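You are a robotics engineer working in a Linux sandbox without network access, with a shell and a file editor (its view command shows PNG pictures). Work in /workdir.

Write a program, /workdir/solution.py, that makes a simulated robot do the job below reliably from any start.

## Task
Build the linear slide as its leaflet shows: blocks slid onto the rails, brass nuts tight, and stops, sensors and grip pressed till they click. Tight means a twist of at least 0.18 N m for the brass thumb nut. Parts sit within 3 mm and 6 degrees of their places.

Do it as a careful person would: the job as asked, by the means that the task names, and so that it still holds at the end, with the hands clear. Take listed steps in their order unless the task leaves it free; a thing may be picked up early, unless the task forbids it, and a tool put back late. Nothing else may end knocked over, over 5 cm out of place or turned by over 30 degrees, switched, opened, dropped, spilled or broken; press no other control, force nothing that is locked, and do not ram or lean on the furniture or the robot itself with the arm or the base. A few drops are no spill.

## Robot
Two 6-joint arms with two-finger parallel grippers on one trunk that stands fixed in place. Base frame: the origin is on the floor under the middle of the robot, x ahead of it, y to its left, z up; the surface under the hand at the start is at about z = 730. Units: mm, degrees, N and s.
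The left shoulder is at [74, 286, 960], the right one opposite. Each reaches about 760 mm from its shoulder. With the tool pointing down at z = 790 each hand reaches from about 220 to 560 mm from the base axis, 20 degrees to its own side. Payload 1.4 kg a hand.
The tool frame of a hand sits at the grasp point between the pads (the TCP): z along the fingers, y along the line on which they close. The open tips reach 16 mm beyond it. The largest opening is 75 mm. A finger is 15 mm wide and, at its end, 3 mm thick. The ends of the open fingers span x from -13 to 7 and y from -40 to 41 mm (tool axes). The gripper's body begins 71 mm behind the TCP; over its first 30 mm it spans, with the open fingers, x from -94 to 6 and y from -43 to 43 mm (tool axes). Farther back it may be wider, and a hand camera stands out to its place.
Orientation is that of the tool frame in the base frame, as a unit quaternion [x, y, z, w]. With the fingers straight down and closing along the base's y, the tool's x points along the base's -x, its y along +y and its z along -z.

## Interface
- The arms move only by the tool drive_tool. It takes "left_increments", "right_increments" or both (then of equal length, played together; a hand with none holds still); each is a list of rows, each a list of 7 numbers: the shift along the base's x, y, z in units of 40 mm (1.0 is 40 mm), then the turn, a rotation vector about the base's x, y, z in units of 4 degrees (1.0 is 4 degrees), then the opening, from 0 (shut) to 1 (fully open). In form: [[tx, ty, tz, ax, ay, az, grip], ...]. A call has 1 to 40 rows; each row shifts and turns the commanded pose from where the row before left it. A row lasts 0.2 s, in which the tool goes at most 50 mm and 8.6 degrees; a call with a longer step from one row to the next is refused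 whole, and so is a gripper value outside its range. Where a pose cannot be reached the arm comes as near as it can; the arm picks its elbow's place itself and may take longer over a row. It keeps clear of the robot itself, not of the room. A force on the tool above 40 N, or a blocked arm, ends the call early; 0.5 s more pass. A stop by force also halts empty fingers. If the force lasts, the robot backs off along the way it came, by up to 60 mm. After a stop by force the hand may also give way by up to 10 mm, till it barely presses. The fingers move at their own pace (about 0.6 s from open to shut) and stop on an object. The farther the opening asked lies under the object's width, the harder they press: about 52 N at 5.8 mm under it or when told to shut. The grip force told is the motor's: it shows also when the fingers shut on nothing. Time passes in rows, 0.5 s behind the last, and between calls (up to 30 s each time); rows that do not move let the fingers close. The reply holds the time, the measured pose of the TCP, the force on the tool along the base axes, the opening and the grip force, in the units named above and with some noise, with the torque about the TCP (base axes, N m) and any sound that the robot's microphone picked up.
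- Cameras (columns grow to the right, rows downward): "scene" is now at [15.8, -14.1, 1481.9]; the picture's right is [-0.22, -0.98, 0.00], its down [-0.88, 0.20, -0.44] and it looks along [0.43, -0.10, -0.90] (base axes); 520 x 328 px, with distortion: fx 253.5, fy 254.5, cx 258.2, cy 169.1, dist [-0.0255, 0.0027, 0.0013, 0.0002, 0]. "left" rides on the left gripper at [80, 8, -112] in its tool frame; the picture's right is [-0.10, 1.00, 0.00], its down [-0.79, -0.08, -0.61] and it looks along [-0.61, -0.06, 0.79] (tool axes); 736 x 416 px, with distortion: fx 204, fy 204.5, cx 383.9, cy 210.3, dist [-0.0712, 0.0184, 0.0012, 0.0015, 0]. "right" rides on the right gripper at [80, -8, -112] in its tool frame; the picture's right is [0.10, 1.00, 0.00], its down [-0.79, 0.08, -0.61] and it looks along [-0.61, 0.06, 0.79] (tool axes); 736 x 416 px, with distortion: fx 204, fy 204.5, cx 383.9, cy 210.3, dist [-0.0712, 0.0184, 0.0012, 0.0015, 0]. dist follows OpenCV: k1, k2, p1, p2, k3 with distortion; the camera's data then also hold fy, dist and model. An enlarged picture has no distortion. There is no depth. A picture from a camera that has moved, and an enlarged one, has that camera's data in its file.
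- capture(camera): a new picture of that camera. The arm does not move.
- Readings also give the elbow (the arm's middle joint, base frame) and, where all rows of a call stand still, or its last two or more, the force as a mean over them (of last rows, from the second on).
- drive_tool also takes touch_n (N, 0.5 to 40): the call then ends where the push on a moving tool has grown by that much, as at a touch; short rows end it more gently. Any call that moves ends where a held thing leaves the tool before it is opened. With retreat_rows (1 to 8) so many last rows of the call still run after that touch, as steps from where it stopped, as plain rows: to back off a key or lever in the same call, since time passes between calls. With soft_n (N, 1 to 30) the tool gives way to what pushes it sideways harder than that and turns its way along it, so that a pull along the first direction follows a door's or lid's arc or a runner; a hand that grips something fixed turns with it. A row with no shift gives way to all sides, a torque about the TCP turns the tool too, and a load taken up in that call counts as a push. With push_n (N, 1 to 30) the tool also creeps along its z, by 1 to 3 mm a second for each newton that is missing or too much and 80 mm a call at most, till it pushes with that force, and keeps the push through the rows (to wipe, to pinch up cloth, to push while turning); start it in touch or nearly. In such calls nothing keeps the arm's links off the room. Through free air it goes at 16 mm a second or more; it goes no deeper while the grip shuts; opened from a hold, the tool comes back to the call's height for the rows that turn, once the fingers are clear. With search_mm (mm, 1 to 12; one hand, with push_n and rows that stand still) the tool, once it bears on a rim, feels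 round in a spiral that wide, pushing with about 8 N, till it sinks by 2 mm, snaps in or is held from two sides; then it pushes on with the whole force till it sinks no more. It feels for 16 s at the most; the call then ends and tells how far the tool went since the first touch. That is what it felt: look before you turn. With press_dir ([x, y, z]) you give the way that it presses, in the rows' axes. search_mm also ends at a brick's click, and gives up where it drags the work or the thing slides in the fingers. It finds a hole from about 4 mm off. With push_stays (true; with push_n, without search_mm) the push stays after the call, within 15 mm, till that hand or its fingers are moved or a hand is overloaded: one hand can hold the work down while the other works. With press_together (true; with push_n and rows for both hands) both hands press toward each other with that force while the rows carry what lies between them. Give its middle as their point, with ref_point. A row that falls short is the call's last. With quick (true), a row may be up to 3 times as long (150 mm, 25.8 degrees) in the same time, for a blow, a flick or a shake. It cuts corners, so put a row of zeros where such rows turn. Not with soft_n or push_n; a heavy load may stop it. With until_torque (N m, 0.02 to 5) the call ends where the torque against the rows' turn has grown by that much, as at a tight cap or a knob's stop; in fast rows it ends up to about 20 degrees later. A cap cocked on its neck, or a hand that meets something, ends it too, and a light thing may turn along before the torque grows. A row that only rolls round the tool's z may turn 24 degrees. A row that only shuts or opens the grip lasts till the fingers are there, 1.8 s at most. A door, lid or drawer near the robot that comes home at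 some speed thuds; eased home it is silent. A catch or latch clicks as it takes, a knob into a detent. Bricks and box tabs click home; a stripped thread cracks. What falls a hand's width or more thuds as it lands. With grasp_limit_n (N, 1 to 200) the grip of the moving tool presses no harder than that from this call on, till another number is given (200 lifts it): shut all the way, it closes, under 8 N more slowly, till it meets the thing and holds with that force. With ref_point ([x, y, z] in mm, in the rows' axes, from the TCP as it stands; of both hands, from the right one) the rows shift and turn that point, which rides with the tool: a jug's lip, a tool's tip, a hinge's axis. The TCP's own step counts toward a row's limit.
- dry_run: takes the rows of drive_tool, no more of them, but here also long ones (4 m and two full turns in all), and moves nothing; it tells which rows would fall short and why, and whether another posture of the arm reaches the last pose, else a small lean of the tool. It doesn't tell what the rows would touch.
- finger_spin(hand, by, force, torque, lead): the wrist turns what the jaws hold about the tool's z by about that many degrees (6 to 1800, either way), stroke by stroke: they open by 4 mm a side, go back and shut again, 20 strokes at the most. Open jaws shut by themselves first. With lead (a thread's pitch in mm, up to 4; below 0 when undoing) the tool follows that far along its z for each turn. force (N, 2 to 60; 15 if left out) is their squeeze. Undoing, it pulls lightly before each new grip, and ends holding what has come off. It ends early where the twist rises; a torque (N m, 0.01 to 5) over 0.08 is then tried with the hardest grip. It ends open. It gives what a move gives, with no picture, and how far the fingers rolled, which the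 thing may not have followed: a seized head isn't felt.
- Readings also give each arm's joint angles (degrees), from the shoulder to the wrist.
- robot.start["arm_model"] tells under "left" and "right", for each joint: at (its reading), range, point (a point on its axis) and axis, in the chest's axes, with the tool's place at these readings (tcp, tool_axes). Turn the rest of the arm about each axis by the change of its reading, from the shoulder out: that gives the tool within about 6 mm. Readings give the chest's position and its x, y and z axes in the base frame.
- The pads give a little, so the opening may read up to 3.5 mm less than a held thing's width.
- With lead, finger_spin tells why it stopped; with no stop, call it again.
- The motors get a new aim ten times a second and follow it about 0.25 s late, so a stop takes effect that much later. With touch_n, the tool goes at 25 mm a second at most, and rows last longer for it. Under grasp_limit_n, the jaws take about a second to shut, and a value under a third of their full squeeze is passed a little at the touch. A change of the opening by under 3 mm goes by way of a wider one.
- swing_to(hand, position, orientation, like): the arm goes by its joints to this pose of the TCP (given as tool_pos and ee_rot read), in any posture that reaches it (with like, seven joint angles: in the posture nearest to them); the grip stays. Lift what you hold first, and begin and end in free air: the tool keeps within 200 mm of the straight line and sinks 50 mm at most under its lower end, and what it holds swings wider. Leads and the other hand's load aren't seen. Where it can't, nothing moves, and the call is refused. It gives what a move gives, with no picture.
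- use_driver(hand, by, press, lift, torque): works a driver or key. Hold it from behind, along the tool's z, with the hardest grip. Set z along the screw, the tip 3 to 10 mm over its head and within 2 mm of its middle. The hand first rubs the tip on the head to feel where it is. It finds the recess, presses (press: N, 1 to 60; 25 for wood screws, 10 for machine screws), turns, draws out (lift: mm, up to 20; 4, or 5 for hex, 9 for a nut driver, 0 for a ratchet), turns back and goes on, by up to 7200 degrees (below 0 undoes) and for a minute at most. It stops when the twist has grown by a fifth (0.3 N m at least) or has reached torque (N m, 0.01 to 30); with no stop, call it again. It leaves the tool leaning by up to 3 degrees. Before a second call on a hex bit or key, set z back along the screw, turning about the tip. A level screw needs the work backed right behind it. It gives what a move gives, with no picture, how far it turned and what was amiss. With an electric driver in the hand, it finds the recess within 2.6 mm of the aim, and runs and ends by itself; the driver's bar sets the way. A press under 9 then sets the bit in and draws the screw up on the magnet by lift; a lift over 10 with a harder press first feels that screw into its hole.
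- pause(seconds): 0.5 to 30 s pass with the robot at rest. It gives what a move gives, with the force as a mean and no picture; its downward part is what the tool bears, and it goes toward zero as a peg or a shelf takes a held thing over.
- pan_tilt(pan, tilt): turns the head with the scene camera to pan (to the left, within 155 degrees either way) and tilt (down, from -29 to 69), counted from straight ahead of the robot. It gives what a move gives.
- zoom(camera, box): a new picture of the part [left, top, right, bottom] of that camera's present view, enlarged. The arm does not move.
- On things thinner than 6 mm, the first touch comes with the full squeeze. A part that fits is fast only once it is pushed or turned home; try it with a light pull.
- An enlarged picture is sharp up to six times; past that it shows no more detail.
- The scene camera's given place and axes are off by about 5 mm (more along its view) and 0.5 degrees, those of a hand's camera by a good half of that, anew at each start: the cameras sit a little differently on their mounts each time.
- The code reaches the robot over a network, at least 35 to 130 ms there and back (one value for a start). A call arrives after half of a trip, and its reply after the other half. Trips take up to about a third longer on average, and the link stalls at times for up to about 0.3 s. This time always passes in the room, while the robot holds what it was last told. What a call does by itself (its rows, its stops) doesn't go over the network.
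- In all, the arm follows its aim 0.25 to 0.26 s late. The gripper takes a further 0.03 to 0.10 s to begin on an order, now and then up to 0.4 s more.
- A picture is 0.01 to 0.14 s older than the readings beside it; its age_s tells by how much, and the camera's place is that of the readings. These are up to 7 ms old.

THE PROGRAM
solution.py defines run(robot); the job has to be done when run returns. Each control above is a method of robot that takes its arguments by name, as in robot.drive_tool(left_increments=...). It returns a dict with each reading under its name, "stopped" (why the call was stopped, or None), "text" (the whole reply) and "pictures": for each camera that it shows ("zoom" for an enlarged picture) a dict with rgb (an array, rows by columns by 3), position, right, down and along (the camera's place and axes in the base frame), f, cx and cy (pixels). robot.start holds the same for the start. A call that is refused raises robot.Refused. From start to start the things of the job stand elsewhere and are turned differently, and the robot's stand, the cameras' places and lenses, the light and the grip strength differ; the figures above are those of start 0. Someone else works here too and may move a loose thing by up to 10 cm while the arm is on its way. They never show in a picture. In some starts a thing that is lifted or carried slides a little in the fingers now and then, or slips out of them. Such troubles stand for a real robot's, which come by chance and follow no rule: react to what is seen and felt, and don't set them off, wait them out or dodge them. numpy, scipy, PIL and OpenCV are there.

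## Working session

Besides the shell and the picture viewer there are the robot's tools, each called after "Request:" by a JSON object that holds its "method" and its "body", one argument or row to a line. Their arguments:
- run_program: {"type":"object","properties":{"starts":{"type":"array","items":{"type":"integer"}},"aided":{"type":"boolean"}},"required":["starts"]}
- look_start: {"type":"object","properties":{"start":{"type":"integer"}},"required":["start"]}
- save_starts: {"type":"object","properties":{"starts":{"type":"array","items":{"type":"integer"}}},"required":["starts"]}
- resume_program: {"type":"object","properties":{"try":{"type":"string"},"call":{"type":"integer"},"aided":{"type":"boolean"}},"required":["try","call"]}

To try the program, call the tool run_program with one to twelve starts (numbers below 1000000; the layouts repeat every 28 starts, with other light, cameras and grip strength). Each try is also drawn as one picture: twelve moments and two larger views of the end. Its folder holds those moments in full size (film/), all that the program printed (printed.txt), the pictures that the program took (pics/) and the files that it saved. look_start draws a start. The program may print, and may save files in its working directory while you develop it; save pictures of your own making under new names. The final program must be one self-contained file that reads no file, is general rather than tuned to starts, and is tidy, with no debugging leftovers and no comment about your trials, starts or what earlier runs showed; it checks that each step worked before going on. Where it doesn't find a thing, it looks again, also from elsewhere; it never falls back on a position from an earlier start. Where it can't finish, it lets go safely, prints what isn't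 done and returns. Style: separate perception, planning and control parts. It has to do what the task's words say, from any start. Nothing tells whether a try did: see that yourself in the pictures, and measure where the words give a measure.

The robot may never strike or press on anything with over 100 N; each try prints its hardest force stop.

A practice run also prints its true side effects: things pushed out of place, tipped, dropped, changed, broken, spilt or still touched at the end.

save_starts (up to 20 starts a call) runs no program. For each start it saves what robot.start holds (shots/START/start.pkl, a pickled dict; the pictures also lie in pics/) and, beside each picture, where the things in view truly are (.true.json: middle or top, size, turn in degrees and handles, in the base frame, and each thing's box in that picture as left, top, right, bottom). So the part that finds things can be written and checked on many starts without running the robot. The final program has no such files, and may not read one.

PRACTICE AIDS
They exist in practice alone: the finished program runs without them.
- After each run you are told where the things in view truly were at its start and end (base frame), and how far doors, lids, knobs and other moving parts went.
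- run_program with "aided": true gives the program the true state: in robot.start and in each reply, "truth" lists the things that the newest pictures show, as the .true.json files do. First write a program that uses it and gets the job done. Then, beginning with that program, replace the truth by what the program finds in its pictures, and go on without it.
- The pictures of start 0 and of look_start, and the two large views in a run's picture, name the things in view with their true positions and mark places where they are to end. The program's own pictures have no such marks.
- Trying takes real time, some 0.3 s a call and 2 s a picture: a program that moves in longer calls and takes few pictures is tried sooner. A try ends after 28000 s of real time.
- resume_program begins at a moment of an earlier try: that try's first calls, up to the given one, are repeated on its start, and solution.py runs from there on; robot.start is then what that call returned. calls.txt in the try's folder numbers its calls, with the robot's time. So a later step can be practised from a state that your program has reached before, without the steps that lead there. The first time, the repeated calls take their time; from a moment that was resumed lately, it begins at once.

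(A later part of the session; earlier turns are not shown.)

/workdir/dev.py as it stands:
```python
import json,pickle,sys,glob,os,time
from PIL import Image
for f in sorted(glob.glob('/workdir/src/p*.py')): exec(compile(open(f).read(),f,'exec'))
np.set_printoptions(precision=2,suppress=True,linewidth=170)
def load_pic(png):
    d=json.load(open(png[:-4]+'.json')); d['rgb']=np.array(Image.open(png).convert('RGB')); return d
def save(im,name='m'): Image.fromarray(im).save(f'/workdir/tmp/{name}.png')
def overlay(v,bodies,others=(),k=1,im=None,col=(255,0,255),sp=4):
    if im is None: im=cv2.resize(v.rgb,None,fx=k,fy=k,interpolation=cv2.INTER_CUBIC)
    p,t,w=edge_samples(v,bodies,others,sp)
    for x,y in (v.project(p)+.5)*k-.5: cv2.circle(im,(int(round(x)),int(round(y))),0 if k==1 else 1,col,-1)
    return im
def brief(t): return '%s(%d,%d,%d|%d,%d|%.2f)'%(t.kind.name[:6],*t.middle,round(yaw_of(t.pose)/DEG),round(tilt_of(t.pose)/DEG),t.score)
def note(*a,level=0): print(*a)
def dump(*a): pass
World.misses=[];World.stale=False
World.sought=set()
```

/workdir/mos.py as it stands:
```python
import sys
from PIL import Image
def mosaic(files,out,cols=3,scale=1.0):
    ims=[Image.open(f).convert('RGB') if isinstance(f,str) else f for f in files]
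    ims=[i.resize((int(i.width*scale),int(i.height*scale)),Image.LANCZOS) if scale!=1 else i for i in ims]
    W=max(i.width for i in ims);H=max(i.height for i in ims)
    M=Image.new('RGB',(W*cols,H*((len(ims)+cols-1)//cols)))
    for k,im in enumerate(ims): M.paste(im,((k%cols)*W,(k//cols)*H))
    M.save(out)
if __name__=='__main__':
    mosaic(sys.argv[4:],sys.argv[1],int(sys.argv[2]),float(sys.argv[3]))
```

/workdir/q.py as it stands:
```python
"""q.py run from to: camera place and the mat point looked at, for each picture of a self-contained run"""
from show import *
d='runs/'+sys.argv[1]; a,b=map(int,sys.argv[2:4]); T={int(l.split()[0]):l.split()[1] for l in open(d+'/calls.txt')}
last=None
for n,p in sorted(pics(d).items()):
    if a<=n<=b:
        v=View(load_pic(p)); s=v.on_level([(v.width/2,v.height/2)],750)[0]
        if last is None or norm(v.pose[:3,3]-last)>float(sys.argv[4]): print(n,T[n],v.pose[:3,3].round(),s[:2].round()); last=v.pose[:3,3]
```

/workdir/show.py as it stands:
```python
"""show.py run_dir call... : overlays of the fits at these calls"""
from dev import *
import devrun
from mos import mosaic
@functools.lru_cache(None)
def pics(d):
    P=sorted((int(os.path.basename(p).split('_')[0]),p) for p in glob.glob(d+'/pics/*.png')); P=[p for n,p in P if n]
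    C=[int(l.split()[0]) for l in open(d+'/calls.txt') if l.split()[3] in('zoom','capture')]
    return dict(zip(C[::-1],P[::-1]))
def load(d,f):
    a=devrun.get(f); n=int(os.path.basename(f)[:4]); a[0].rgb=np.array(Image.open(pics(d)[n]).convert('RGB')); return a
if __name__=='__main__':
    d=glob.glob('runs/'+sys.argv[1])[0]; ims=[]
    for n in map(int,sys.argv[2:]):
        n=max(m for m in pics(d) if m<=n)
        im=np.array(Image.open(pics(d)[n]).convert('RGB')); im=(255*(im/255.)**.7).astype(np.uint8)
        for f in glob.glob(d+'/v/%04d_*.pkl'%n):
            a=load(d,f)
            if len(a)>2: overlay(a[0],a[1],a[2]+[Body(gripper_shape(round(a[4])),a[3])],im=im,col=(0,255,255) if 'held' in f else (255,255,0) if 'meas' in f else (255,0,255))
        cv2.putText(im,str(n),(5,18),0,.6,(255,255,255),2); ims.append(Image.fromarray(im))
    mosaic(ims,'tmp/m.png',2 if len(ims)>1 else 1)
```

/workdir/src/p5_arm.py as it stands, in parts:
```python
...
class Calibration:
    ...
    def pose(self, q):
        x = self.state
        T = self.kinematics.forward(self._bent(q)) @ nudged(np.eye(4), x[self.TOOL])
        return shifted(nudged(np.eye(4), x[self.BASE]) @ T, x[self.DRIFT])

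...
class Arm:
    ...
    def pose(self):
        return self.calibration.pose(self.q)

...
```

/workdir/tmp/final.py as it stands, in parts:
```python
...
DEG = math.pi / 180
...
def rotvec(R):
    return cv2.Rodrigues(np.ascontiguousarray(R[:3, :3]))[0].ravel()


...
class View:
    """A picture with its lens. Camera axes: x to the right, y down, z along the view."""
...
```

View /workdir/tmp/m.png

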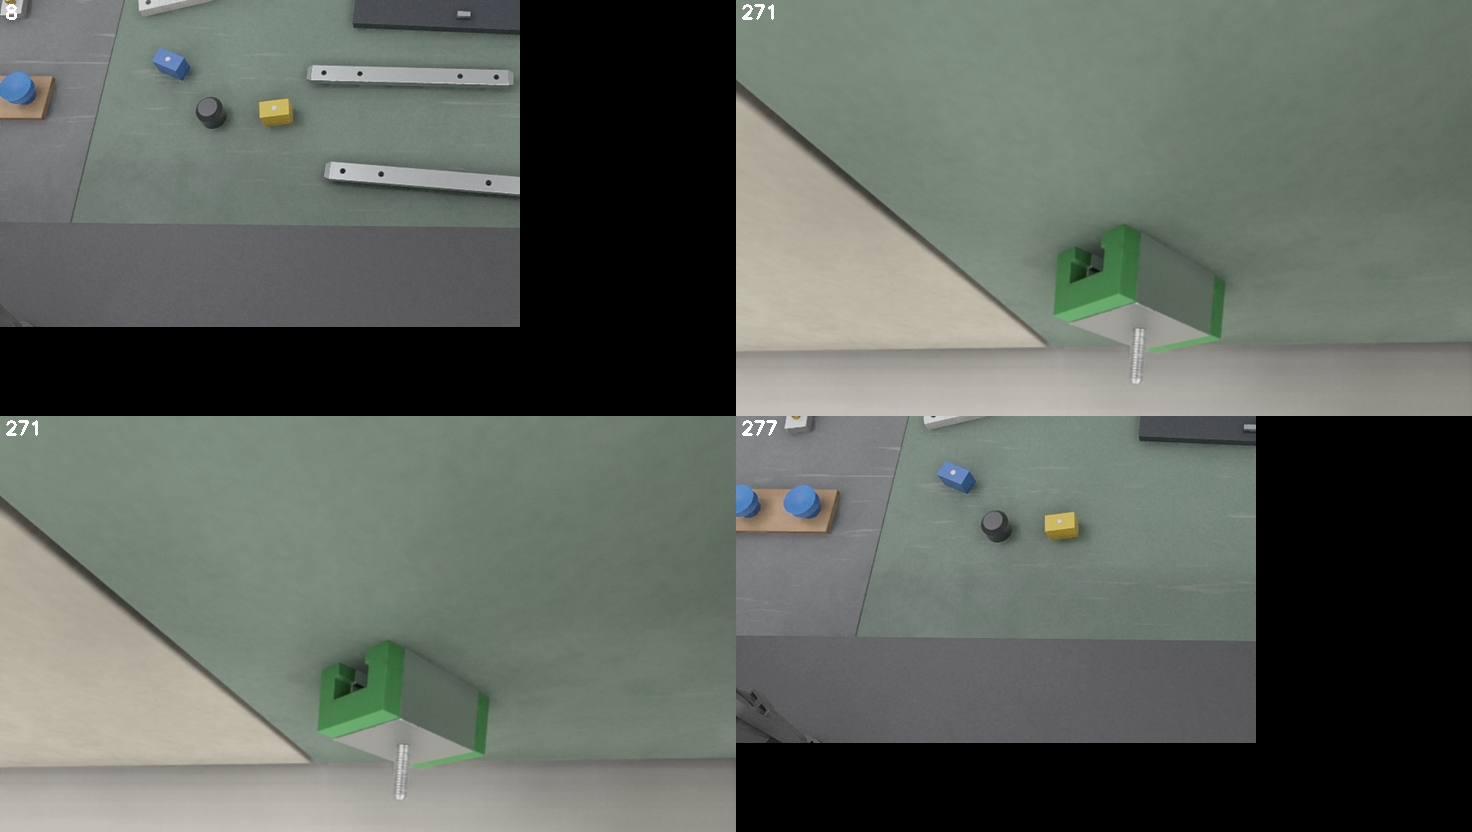

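```bash
cd /workdir && ./P q.py 049_start146 480 1760 45 | tr -d '[].' | awk '{printf "%s t%s c%s,%s,%s @%s,%s; ",$1,int($2/10),$3,$4,$5,$6,$7}'; echo; for r in runs/049*; do echo -n "$r: "; awk '$4=="swing_to"{n++}END{print n}' $r/calls.txt; done | tr '\n' ' '
```

```text
482 t649 c588,-205,827 @757,-150; 491 t659 c587,-201,782 @842,-122; 496 t667 c450,-131,827 @526,17; 516 t695 c445,140,941 @578,58; 520 t700 c519,388,868 @638,369; 525 t705 c518,386,819 @632,371; 530 t713 c422,77,895 @617,69; 545 t731 c271,-69,837 @337,-191; 556 t747 c472,37,878 @659,136; 569 t763 c556,236,850 @614,35; 574 t772 c470,34,862 @677,145; 676 t1020 c277,107,820 @373,12; 688 t1035 c455,6,869 @680,58; 699 t1050 c556,178,838 @620,-56; 704 t1058 c464,-29,840 @731,110; 816 t1321 c246,109,883 @320,41; 829 t1338 c488,9,933 @532,130; 844 t1361 c543,199,903 @512,72; 849 t1371 c485,12,925 @535,136; 922 t1589 c343,69,866 @428,-23; 928 t1595 c340,64,819 @424,-21; 934 t1605 c408,-15,898 @569,69; 953 t1633 c518,166,878 @522,-21; 957 t1641 c409,-12,897 @569,67; 972 t1661 c517,171,872 @518,-2; 977 t1670 c412,-14,896 @568,67; 1046 t1838 c557,203,894 @554,48; 1052 t1845 c536,201,854 @559,26; 1071 t1869 c468,33,857 @668,136; 1112 t1932 c489,9,921 @531,130; 1123 t1947 c409,-14,891 @563,66; 1209 t2089 c400,49,898 @565,45; 1236 t2129 c492,161,899 @572,56; 1240 t2139 c545,230,866 @617,42; 1249 t2155 c556,179,855 @616,-32; 1258 t2174 c427,149,913 @547,89; 1267 t2192 c518,162,899 @523,7; 1273 t2202 c398,49,899 @594,82; 1276 t2206 c469,37,867 @659,136; 1306 t2254 c455,11,832 @735,76; 1317 t2270 c489,12,918 @530,133; 1334 t2295 c399,50,899 @564,45; 1346 t2313 c501,162,898 @569,56; 1350 t2318 c449,139,921 @575,66; 1365 t2340 c474,-74,857 @628,24; 1375 t2352 c405,-68,874 @546,18; 1392 t2381 c469,196,878 @628,150; 1401 t2392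 c555,205,840 @679,130; 1406 t2397 c554,202,787 @687,126; 1411 t2404 c434,147,883 @661,6; 1427 t2423 c309,370,853 @440,366; 1439 t2439 c498,126,863 @640,122; 1452 t2459 c306,239,832 @377,349; 1463 t2475 c491,24,845 @645,18; 1493 t2514 c502,98,844 @693,-13; 1504 t2530 c546,242,895 @524,368; 1513 t2546 c479,212,902 @487,63; 1603 t2658 c245,98,878 @330,7; 1611 t2669 c280,59,901 @334,1; 1621 t2681 c480,157,912 @484,72; 1705 t2792 c278,58,880 @329,4; 1714 t2804 c222,115,870 @334,1; 1725 t2818 c482,240,878 @486,65; 1740 t2836 c444,140,925 @572,58; 
runs/049_start128: 76 runs/049_start129: 80 runs/049_start132: 82 runs/049_start138: 87 runs/049_start146: 95 runs/049_start91: 25 runs/049_start94: 88 runs/049_start95: 74 runs/049_start96: 96 runs/049_start97: 81 runs/049_start98: 79 runs/049_start99: 88 
```

```bash
cd /workdir && cat > tmp/b.py <<'E'
from dev import *
from mos import mosaic
fs=sorted(glob.glob('runs/049_start146/film/*.png'))[4:]
ims=[]
for f in fs:
    im=Image.open(f).convert('RGB'); w,h=im.size; k=w/520
    c=im.crop([int(k*v) for v in (185,120,300,190)]).resize((460,280),Image.BICUBIC); a=np.array(c); a[::40]=a[::40]//2+100; a[:,::40]=a[:,::40]//2+100; cv2.putText(a,f[-10:],(5,18),0,.6,(255,255,0),2); ims.append(Image.fromarray(a))
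mosaic(ims,'tmp/m.png',3)
E
./P tmp/b.py
```

```text
(no output)
```

View /workdir/tmp/m.png

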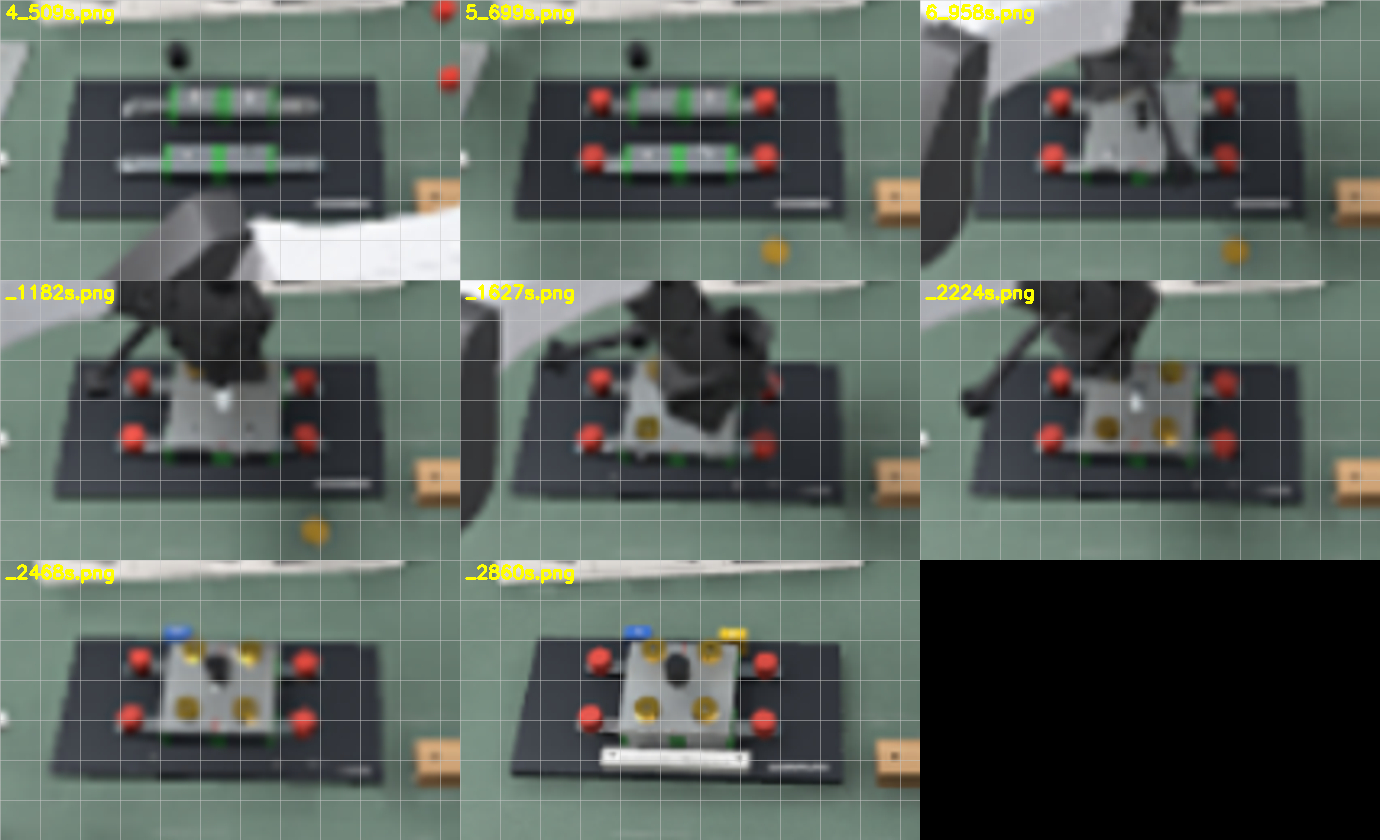

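```bash
cd /workdir && sed -n '825,860p;915,980p' runs/049_start146/calls.txt | awk '{printf "%s:%.1f%s ",$1,$2-t,substr($4,1,1); t=$2}'; python show.py 049_start146 835 844 849 921 945 953
```

```text
825:1331.8d 826:1.9d 827:4.3d 828:0.8s 829:0.1z 830:1.8d 831:0.1z 832:1.5d 833:1.2d 834:1.9d 835:1.6d 836:0.2z 837:1.3d 838:1.3d 839:1.2d 840:1.2d 841:1.2d 842:1.5d 843:6.4d 844:0.1z 845:1.6d 846:1.7d 847:5.9d 848:0.8s 849:0.1z 850:1.8d 851:1.8d 852:6.3d 853:1.4d 854:6.2d 855:1.3d 856:1.8d 857:6.2d 858:1.5d 859:6.2d 860:1.3d 915:169.3d 916:1.5d 917:4.0d 918:0.1z 919:1.7d 920:4.5d 921:0.8s 922:0.1z 923:2.0d 924:1.3d 925:0.2z 926:1.5d 927:1.3d 928:0.1z 929:1.4d 930:2.0d 931:1.8d 932:3.6d 933:0.8s 934:0.2z 935:1.6d 936:0.1z 937:1.5d 938:1.2d 939:1.9d 940:1.6d 941:0.1z 942:1.4d 943:1.2d 944:1.2d 945:1.4d 946:1.2d 947:1.2d 948:4.5d 949:1.6d 950:1.2d 951:4.1d 952:1.0d 953:0.1z 954:1.5d 955:4.9d 956:0.8s 957:0.2z 958:1.5d 959:0.1z 960:1.4d 961:1.2d 962:1.8d 963:1.7d 964:0.1z 965:1.4d 966:1.2d 967:1.3d 968:1.2d 969:1.3d 970:1.2d 971:4.9d 972:0.1z 973:1.6d 974:1.6d 975:4.8d 976:0.9s 977:0.1z 978:1.9d 979:2.1d 980:4.2d 
```

View /workdir/tmp/m.png

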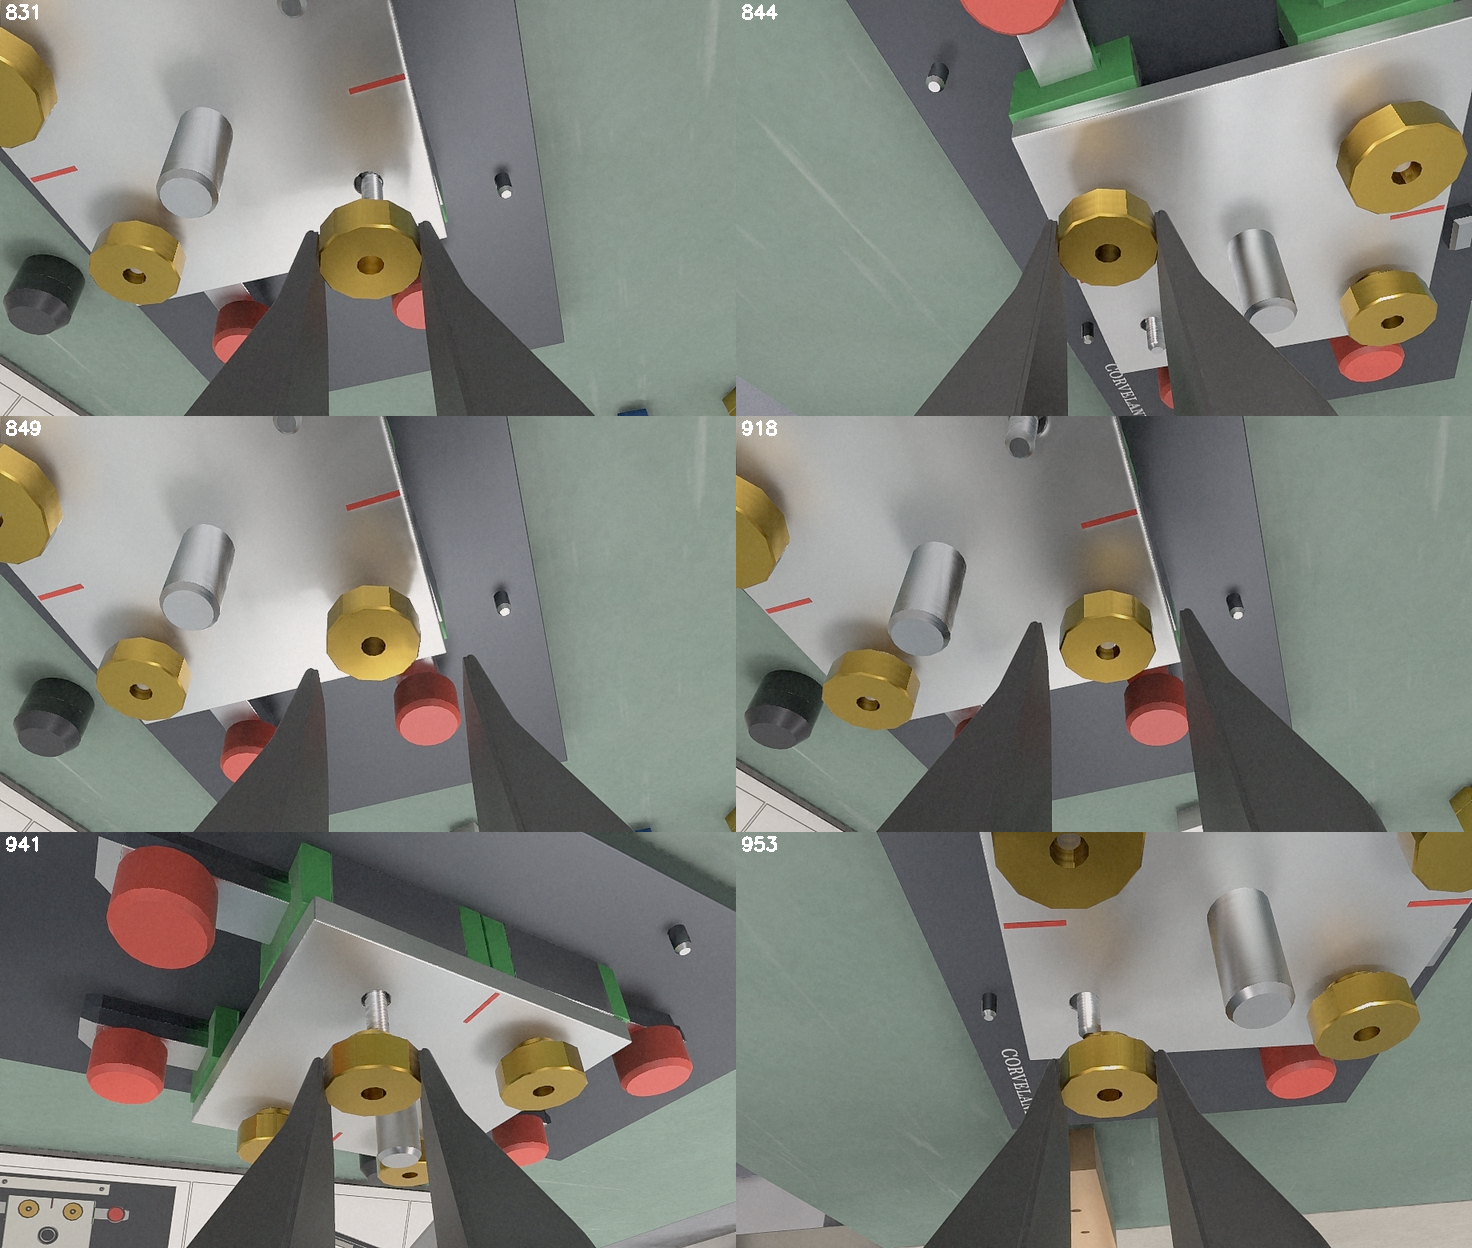

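```bash
cd /workdir && cat > tmp/b.py <<'E'
from show import *
d='runs/049_start146'
ims=[]
for n in (934,957,936,959,922,925):
    v=View(load_pic(pics(d)[n])); print(n,v.pose[:3,3],rotvec(v.pose)/DEG,v.focal,v.centre)
E
./P tmp/b.py; python show.py 049_start146 934 957 922 928
```

```text
934 [408.5 -14.7 897.9] [ 67.16 111.92  68.55] [599.4 599.4] [359.5 344.8]
957 [408.9 -11.6 897.2] [ 67.04 111.75  68.59] [585.4 585.4] [370.6 346.5]
936 [410.9 -14.5 883. ] [ 66.56 111.71  68.8 ] [566.3 566.3] [350.9 304. ]
959 [409.2 -15.  883.2] [ 66.86 111.32  69.09] [560.9 560.9] [357.1 310.5]
922 [342.9  68.6 865.5] [108.21  41.57  29.08] [788.2 788.2] [385.3 478.9]
925 [340.8  64.7 833.5] [108.91  41.82  28.82] [728.1 728.1] [364.9 336.6]
```

View /workdir/tmp/m.png

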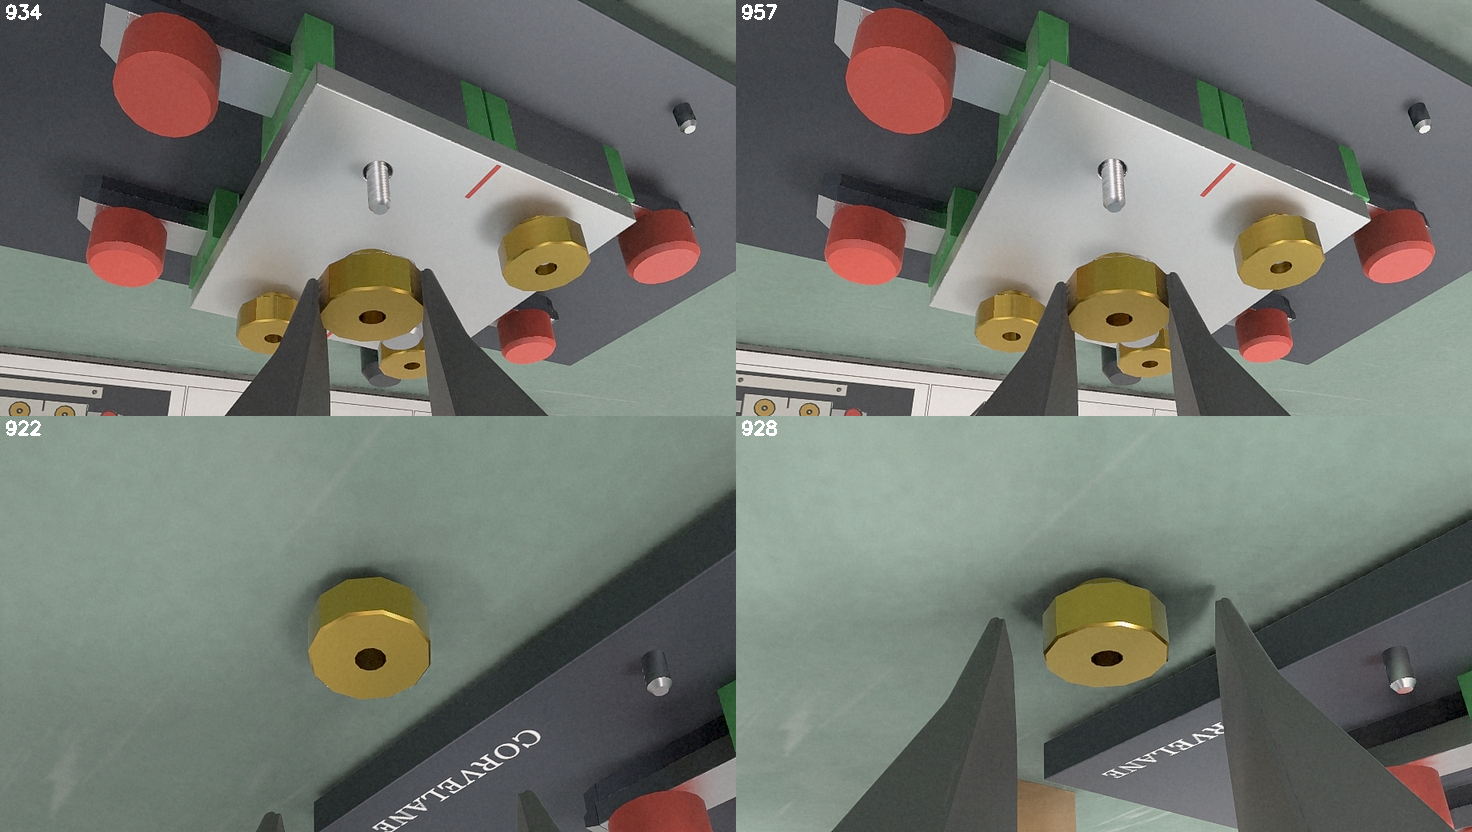

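```bash
cd /workdir && cat > tmp/b.py <<'E'
from show import *
d='runs/049_start146'
ns=[n for n in sorted(pics(d)) if 700<n<830]
print(ns)
ims=[]
for n in ns:
    v=View(load_pic(pics(d)[n])); print(n,v.pose[:3,3],rotvec(v.pose)/DEG,v.focal[0],v.centre)
    im=cv2.resize(v.rgb,None,fx=.6,fy=.6,interpolation=cv2.INTER_AREA); cv2.putText(im,str(n),(5,18),0,.6,(255,255,255),2); ims.append(Image.fromarray(im))
mosaic(ims[:9],'tmp/m.png',3)
E
./P tmp/b.py
```

```text
[704, 726, 749, 779, 795, 806, 812, 816, 820, 824, 829]
704 [464.4 -28.6 840.4] [53.65 91.13 88.63] 518.8 [377.7 351.1]
726 [463.8 -33.8 814.8] [53.43 90.74 88.73] 523.9 [357.8 266.2]
749 [461.7 -35.1 814.1] [53.44 90.69 88.46] 532.1 [351.9 269.9]
779 [463.2 -35.9 814.2] [53.54 90.57 88.68] 527.7 [352.2 274.9]
795 [464.1 -34.1 814.3] [53.58 90.58 89.14] 521.0 [359.3 280.8]
806 [464.  -35.  813.2] [53.55 90.13 88.96] 518.4 [344.1 292.6]
812 [465.6 -37.2 817.8] [52.7  90.5  88.62] 515.6 [334.5 307. ]
816 [246.1 109.1 882.9] [122.61  48.39  23.18] 833.9 [336.2 400.6]
820 [249.9 110.7 856.9] [122.16  47.27  24.3 ] 748.9 [358.9 319.1]
824 [251.2 110.7 846.6] [122.71  47.36  23.31] 708.7 [357.6 274.1]
829 [488.    8.7 933.3] [ 23.24 154.64  67.83] 634.6 [357.1 350.5]
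```

View /workdir/tmp/m.png

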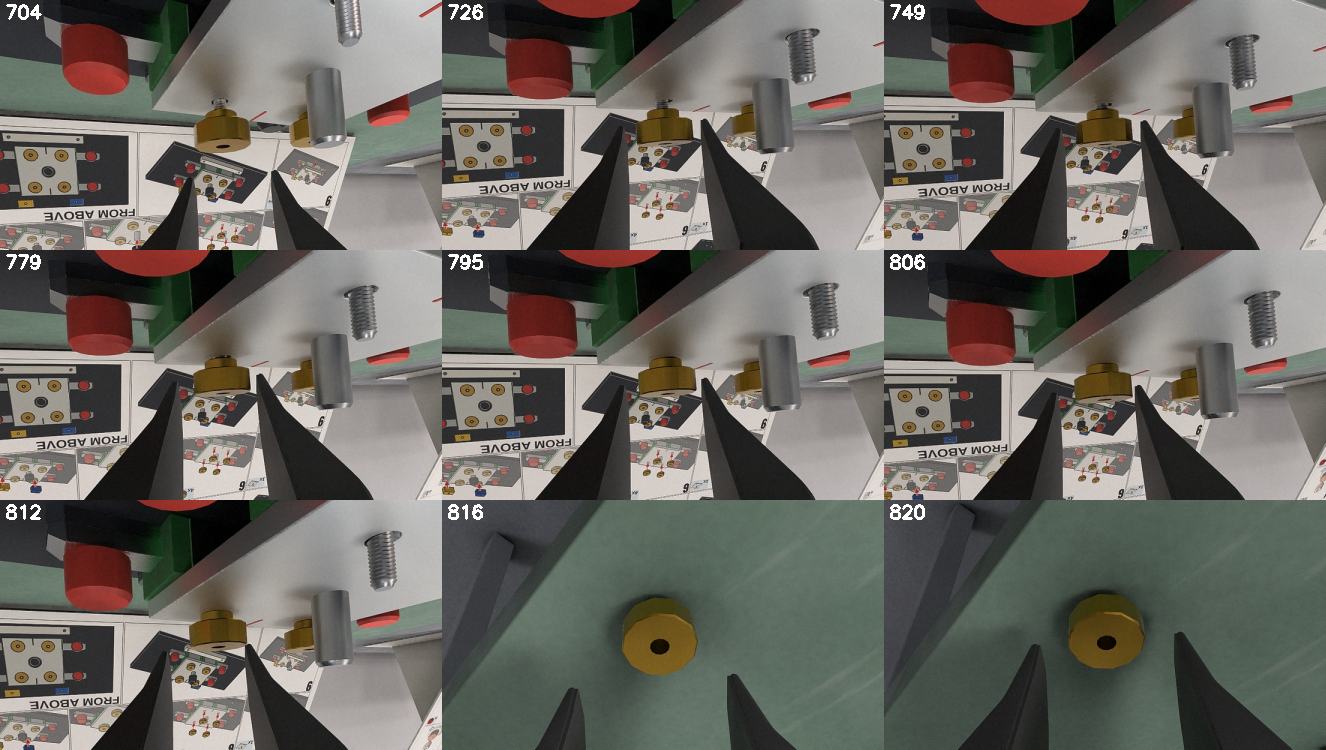

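```bash
cd /workdir && cat > tmp/b.py <<'E'
import glob,re
for f in sorted(glob.glob('runs/044*/log.txt')+glob.glob('runs/037*/log.txt')):
    out=[];cur=None
    for l in open(f):
        w=l.split()
        if len(w)<3: continue
        if w[2]=='strokes': cur=dict(lean=float(w[4]),sweep=float(w[6]),gaps=[],turn=0,last=0,tw=[]); out.append(cur)
        elif cur is None: continue
        elif w[2]=='gap': cur['gaps'].append(float(w[3])); cur['turn']+=cur['last']; cur['last']=0
        elif w[2]=='turned': cur['last']=float(w[3]); cur['tw'].append(float(w[5]))
    print(f[5:16],' '.join('L%d:%s'%(c['lean'],','.join('%.2f'%g for g in c['gaps'][-3:])) for c in out if not c['tw']),'|',' '.join('%.2f>%d(%.2f)'%(c['gaps'][0],c['turn']+c['last'],max(c['tw'])) for c in out if c['tw']))
E
./P tmp/b.py | cut -c1-330
```

```text
037_start24  | 
037_start25 L25:1.44,0.62,0.10 L30:0.76,0.33,-0.04 L10:1.46,0.77,0.27 L35:-0.15 L5:2.72,1.00,-0.06 | -0.42>147(0.46) -0.28>131(0.46) 0.19>37(0.45) -0.21>164(0.50)
037_start27  | 
037_start28 L10:0.55,0.38,0.40 L10:1.43,0.41,-0.07 L5:3.03,0.95,-0.22 L5:3.56,0.87,0.07 | 0.19>12(0.45) 0.03>58(0.38) 0.25>32(0.50) 0.25>36(0.40)
037_start29 L5:3.04,1.32,0.02 L10:0.55,0.13,-0.16 L10:1.14,0.51,0.17 L10:0.64,0.52 L10:1.10,0.38,-0.05 | 0.61>63(0.42) -0.20>17(0.41) -0.00>17(0.39) -0.20>29(0.38)
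037_start31 L30:0.68,0.24,0.11 L40:0.98,0.34,-0.06 L10:1.02,0.52,0.50 L10:1.04,0.22,0.25 | -0.51>39(0.42) 0.14>97(0.32) 0.37>12(0.40) 0.26>195(0.45)
037_start32 L5:3.34,0.93,0.39 L30:0.25,0.37 L20:1.17,0.33,-0.07 L10:2.76,0.91,0.07 L10:1.14,0.47,-0.03 | 0.48>22(0.42) -0.05>80(0.42) -0.12>109(0.46) -0.05>63(0.48)
037_start33 L5:3.35,1.12,0.62 L30:-0.04 L20:1.02,0.26,-0.11 L10:1.17,0.40,0.30 | 
037_start34 L40:0.49,0.14,0.04 L50:0.64,0.26,0.01 L10:0.38,0.17,0.08 L25:0.71,0.24,-0.01 L35:0.55 L45:0.45 L10:-1.02 L20:0.97 | 0.15>27(0.39) -0.23>29(0.50) 0.75>12(0.42) -0.05>104(0.48) 0.10>104(0.39) 0.26>108(0.38) -0.25>99(0.40) 0.15>99(0.43)
037_start35 L20:2.29,0.44,-0.02 L10:2.64,1.06,0.09 L5:1.18,0.21,-0.01 | 
037_start37 L30:0.94,0.30,0.04 L20:1.50,0.71,0.12 L5:1.00,0.32,0.35 L10:1.03,0.34,0.34 | 0.09>58(0.39) 0.29>147(0.37) 0.62>12(0.43) 0.43>17(0.43)
037_start38 L10:0.89,0.56,0.52 L10:0.79,0.50,0.09 L10:2.58,1.07,-0.05 L5:2.42,1.04,-0.18 | 0.65>12(0.46) -0.16>17(0.39) 0.99>94(0.38) 0.11>145(0.51)
044_start59 L30:0.72,0.27,0.07 L40:0.96,0.31,-0.01 L10:1.01,0.64,0.61 L10:3.28,0.83,0.00 L30:0.23 L40:0.37 L5:-0.60 L10:0.50 L30:0.19 L40:0.57 L5:-0.65 L10:0.56 | -0.51>39(0.40) -0.14>114(0.40) 0.75>12(0.44) -0.63>51(0.40) -0.29>92(0.40) -0.06>107(0.40) 0.01>99(0.39) -0.15>104(0.49) 0.03>99(0.39) -0.07>114(0.43) 0.00>99(0.40) -0
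044_start60 L5:3.34,1.34,0.69 L30:0.29,0.36 L20:1.19,0.59,-0.01 L10:2.77,1.00,-0.09 L5:1.02,0.19,-0.09 | 0.61>22(0.40) 0.03>12(0.40) 0.31>39(0.46) -0.10>92(0.43)
044_start61  | 
044_start62 L40:1.67,0.55,0.04 L50:0.62,0.20,-0.03 L10:1.64,0.73,0.56 L25:2.01,0.60,0.01 | 0.09>37(0.42) -0.11>68(0.39) 0.88>12(0.42) -0.13>188(0.41)
044_start63 L20:2.44,0.46,0.02 L10:0.48,0.14,0.19 L5:1.12,0.41,0.37 L10:1.01,0.49,0.50 | 0.81>231(0.40) 0.36>12(0.40) 0.46>12(0.49) 0.58>12(0.43)
044_start64 L10:1.10,0.21,0.10 L10:0.93,0.35,0.25 L10:1.27,0.41,0.22 L10:2.95,1.07,-0.02 | 0.08>51(0.42) 0.41>17(0.43) 0.02>12(0.38) -0.02>12(0.43)
044_start65 L30:0.54,0.32,0.23 L20:0.44,0.23,0.01 L5:0.94,0.25,0.04 L10:1.06,0.28,0.25 | 0.35>27(0.47) -0.05>147(0.42) 0.60>178(0.42) 0.55>17(0.50)
044_start66 L10:1.09,0.20,0.40 L10:2.82,1.01,-0.05 L10:1.40,0.54,-0.05 L5:1.12,0.33,0.09 | 0.51>17(0.39) -0.39>116(0.40) 0.12>22(0.39) 0.18>286(0.40)
044_start67 L25:0.51,0.17,0.11 L35:0.83,0.23,-0.08 L10:1.04,0.26,0.24 L5:1.28,0.96,-0.02 | 0.08>22(0.40) -0.32>116(0.43) 0.18>12(0.42) -0.24>92(0.40)
044_start68 L10:1.40,0.63,0.57 L20:0.92,0.39,-0.03 L10:1.16,0.42,0.38 L5:1.05,0.28,0.15 | 0.68>17(0.46) -0.19>12(0.38) 0.56>12(0.44) -0.12>46(0.38)
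044_start69 L10:2.75,0.76,-0.01 L10:0.93,0.16,0.30 L10:1.10,0.27,0.07 | 
044_start70 L30:0.66,0.34,0.34 L40:0.61,0.25,0.01 L5:2.65,0.85,-0.07 L20:1.89,0.59,-0.02 L30:-0.14 L35:-0.03 L5:-1.15 L20:0.59 | 0.58>27(0.45) -0.01>56(0.44) 0.87>327(0.40) -0.17>104(0.42) 0.48>102(0.39) -0.23>85(0.42) -0.04>106(0.43) -0.20>99(0.40)
```

```bash
cd /workdir && cat > ends.py <<'E'
"""ends.py NNN: the last hand picture of each try"""
from show import *
ims=[]
for d in sorted(glob.glob('runs/%s_*'%sys.argv[1]),key=lambda d:int(d.split('start')[1])):
    n=max(pics(d)); im=np.array(Image.open(pics(d)[n]).convert('RGB')); im=cv2.resize(im,(490,277),interpolation=cv2.INTER_AREA); im=(255*(im/255.)**.75).astype(np.uint8)
    cv2.putText(im,d.split('start')[1],(5,18),0,.6,(255,255,0),2); ims.append(Image.fromarray(im))
mosaic(ims,'tmp/m.png',3)
E
./P ends.py 049
```

```text
(no output)
```

View /workdir/tmp/m.png

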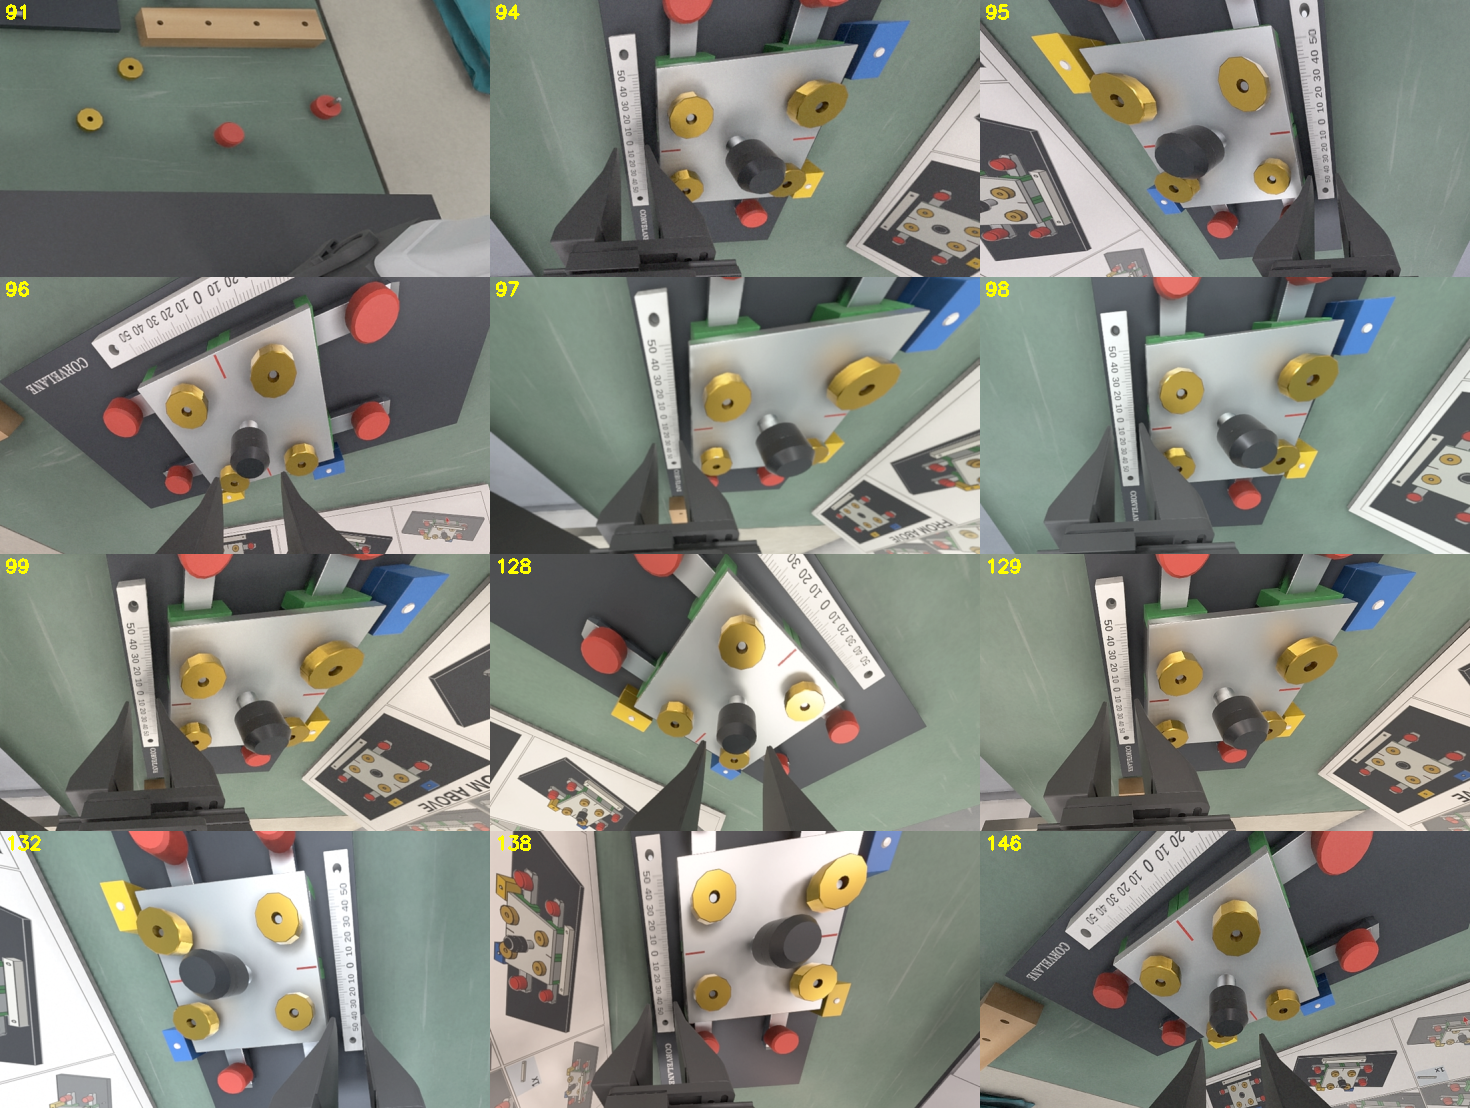

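```bash
cd /workdir && sed -n '1510,1612p' runs/049_start146/calls.txt | awk '{printf "%s:%.1f%s ",$1,$2-t,substr($4,1,1); t=$2}'; python show.py 049_start146 1515 1535 1555 1730
```

```text
1510:2537.7d 1511:7.8d 1512:0.9s 1513:0.1z 1514:1.7d 1515:0.1z 1516:1.4d 1517:2.1d 1518:1.8d 1519:1.6d 1520:1.6d 1521:1.1d 1522:4.0d 1523:1.0d 1524:0.2z 1525:1.5d 1526:1.4d 1527:0.2z 1528:1.6d 1529:0.0z 1530:1.4d 1531:2.0d 1532:1.8d 1533:0.2z 1534:1.3d 1535:1.2d 1536:1.2d 1537:1.2d 1538:1.3d 1539:1.2d 1540:0.1z 1541:1.5d 1542:1.5d 1543:0.1z 1544:1.5d 1545:0.2z 1546:1.3d 1547:1.2d 1548:1.3d 1549:1.2d 1550:0.1z 1551:1.4d 1552:1.8d 1553:1.6d 1554:1.7d 1555:1.0d 1556:4.0d 1557:1.0d 1558:0.1z 1559:1.6d 1560:1.4d 1561:0.1z 1562:1.7d 1563:0.1z 1564:1.3d 1565:1.3d 1566:1.2d 1567:1.2d 1568:0.2z 1569:1.3d 1570:1.3d 1571:1.2d 1572:0.1z 1573:1.8d 1574:1.6d 1575:1.7d 1576:1.0d 1577:4.1d 1578:1.0d 1579:0.1z 1580:1.5d 1581:1.5d 1582:0.1z 1583:1.5d 1584:0.1z 1585:1.3d 1586:1.3d 1587:1.2d 1588:0.1z 1589:2.0d 1590:1.8d 1591:0.1z 1592:1.3d 1593:1.7d 1594:1.6d 1595:1.0d 1596:4.0d 1597:1.1d 1598:0.1z 1599:1.5d 1600:1.6d 1601:2.9d 1602:0.9s 1603:0.1z 1604:1.5d 1605:1.9d 1606:1.4d 1607:1.8d 1608:0.1z 1609:2.7d 1610:0.8s 1611:0.2z 1612:1.9d 
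```

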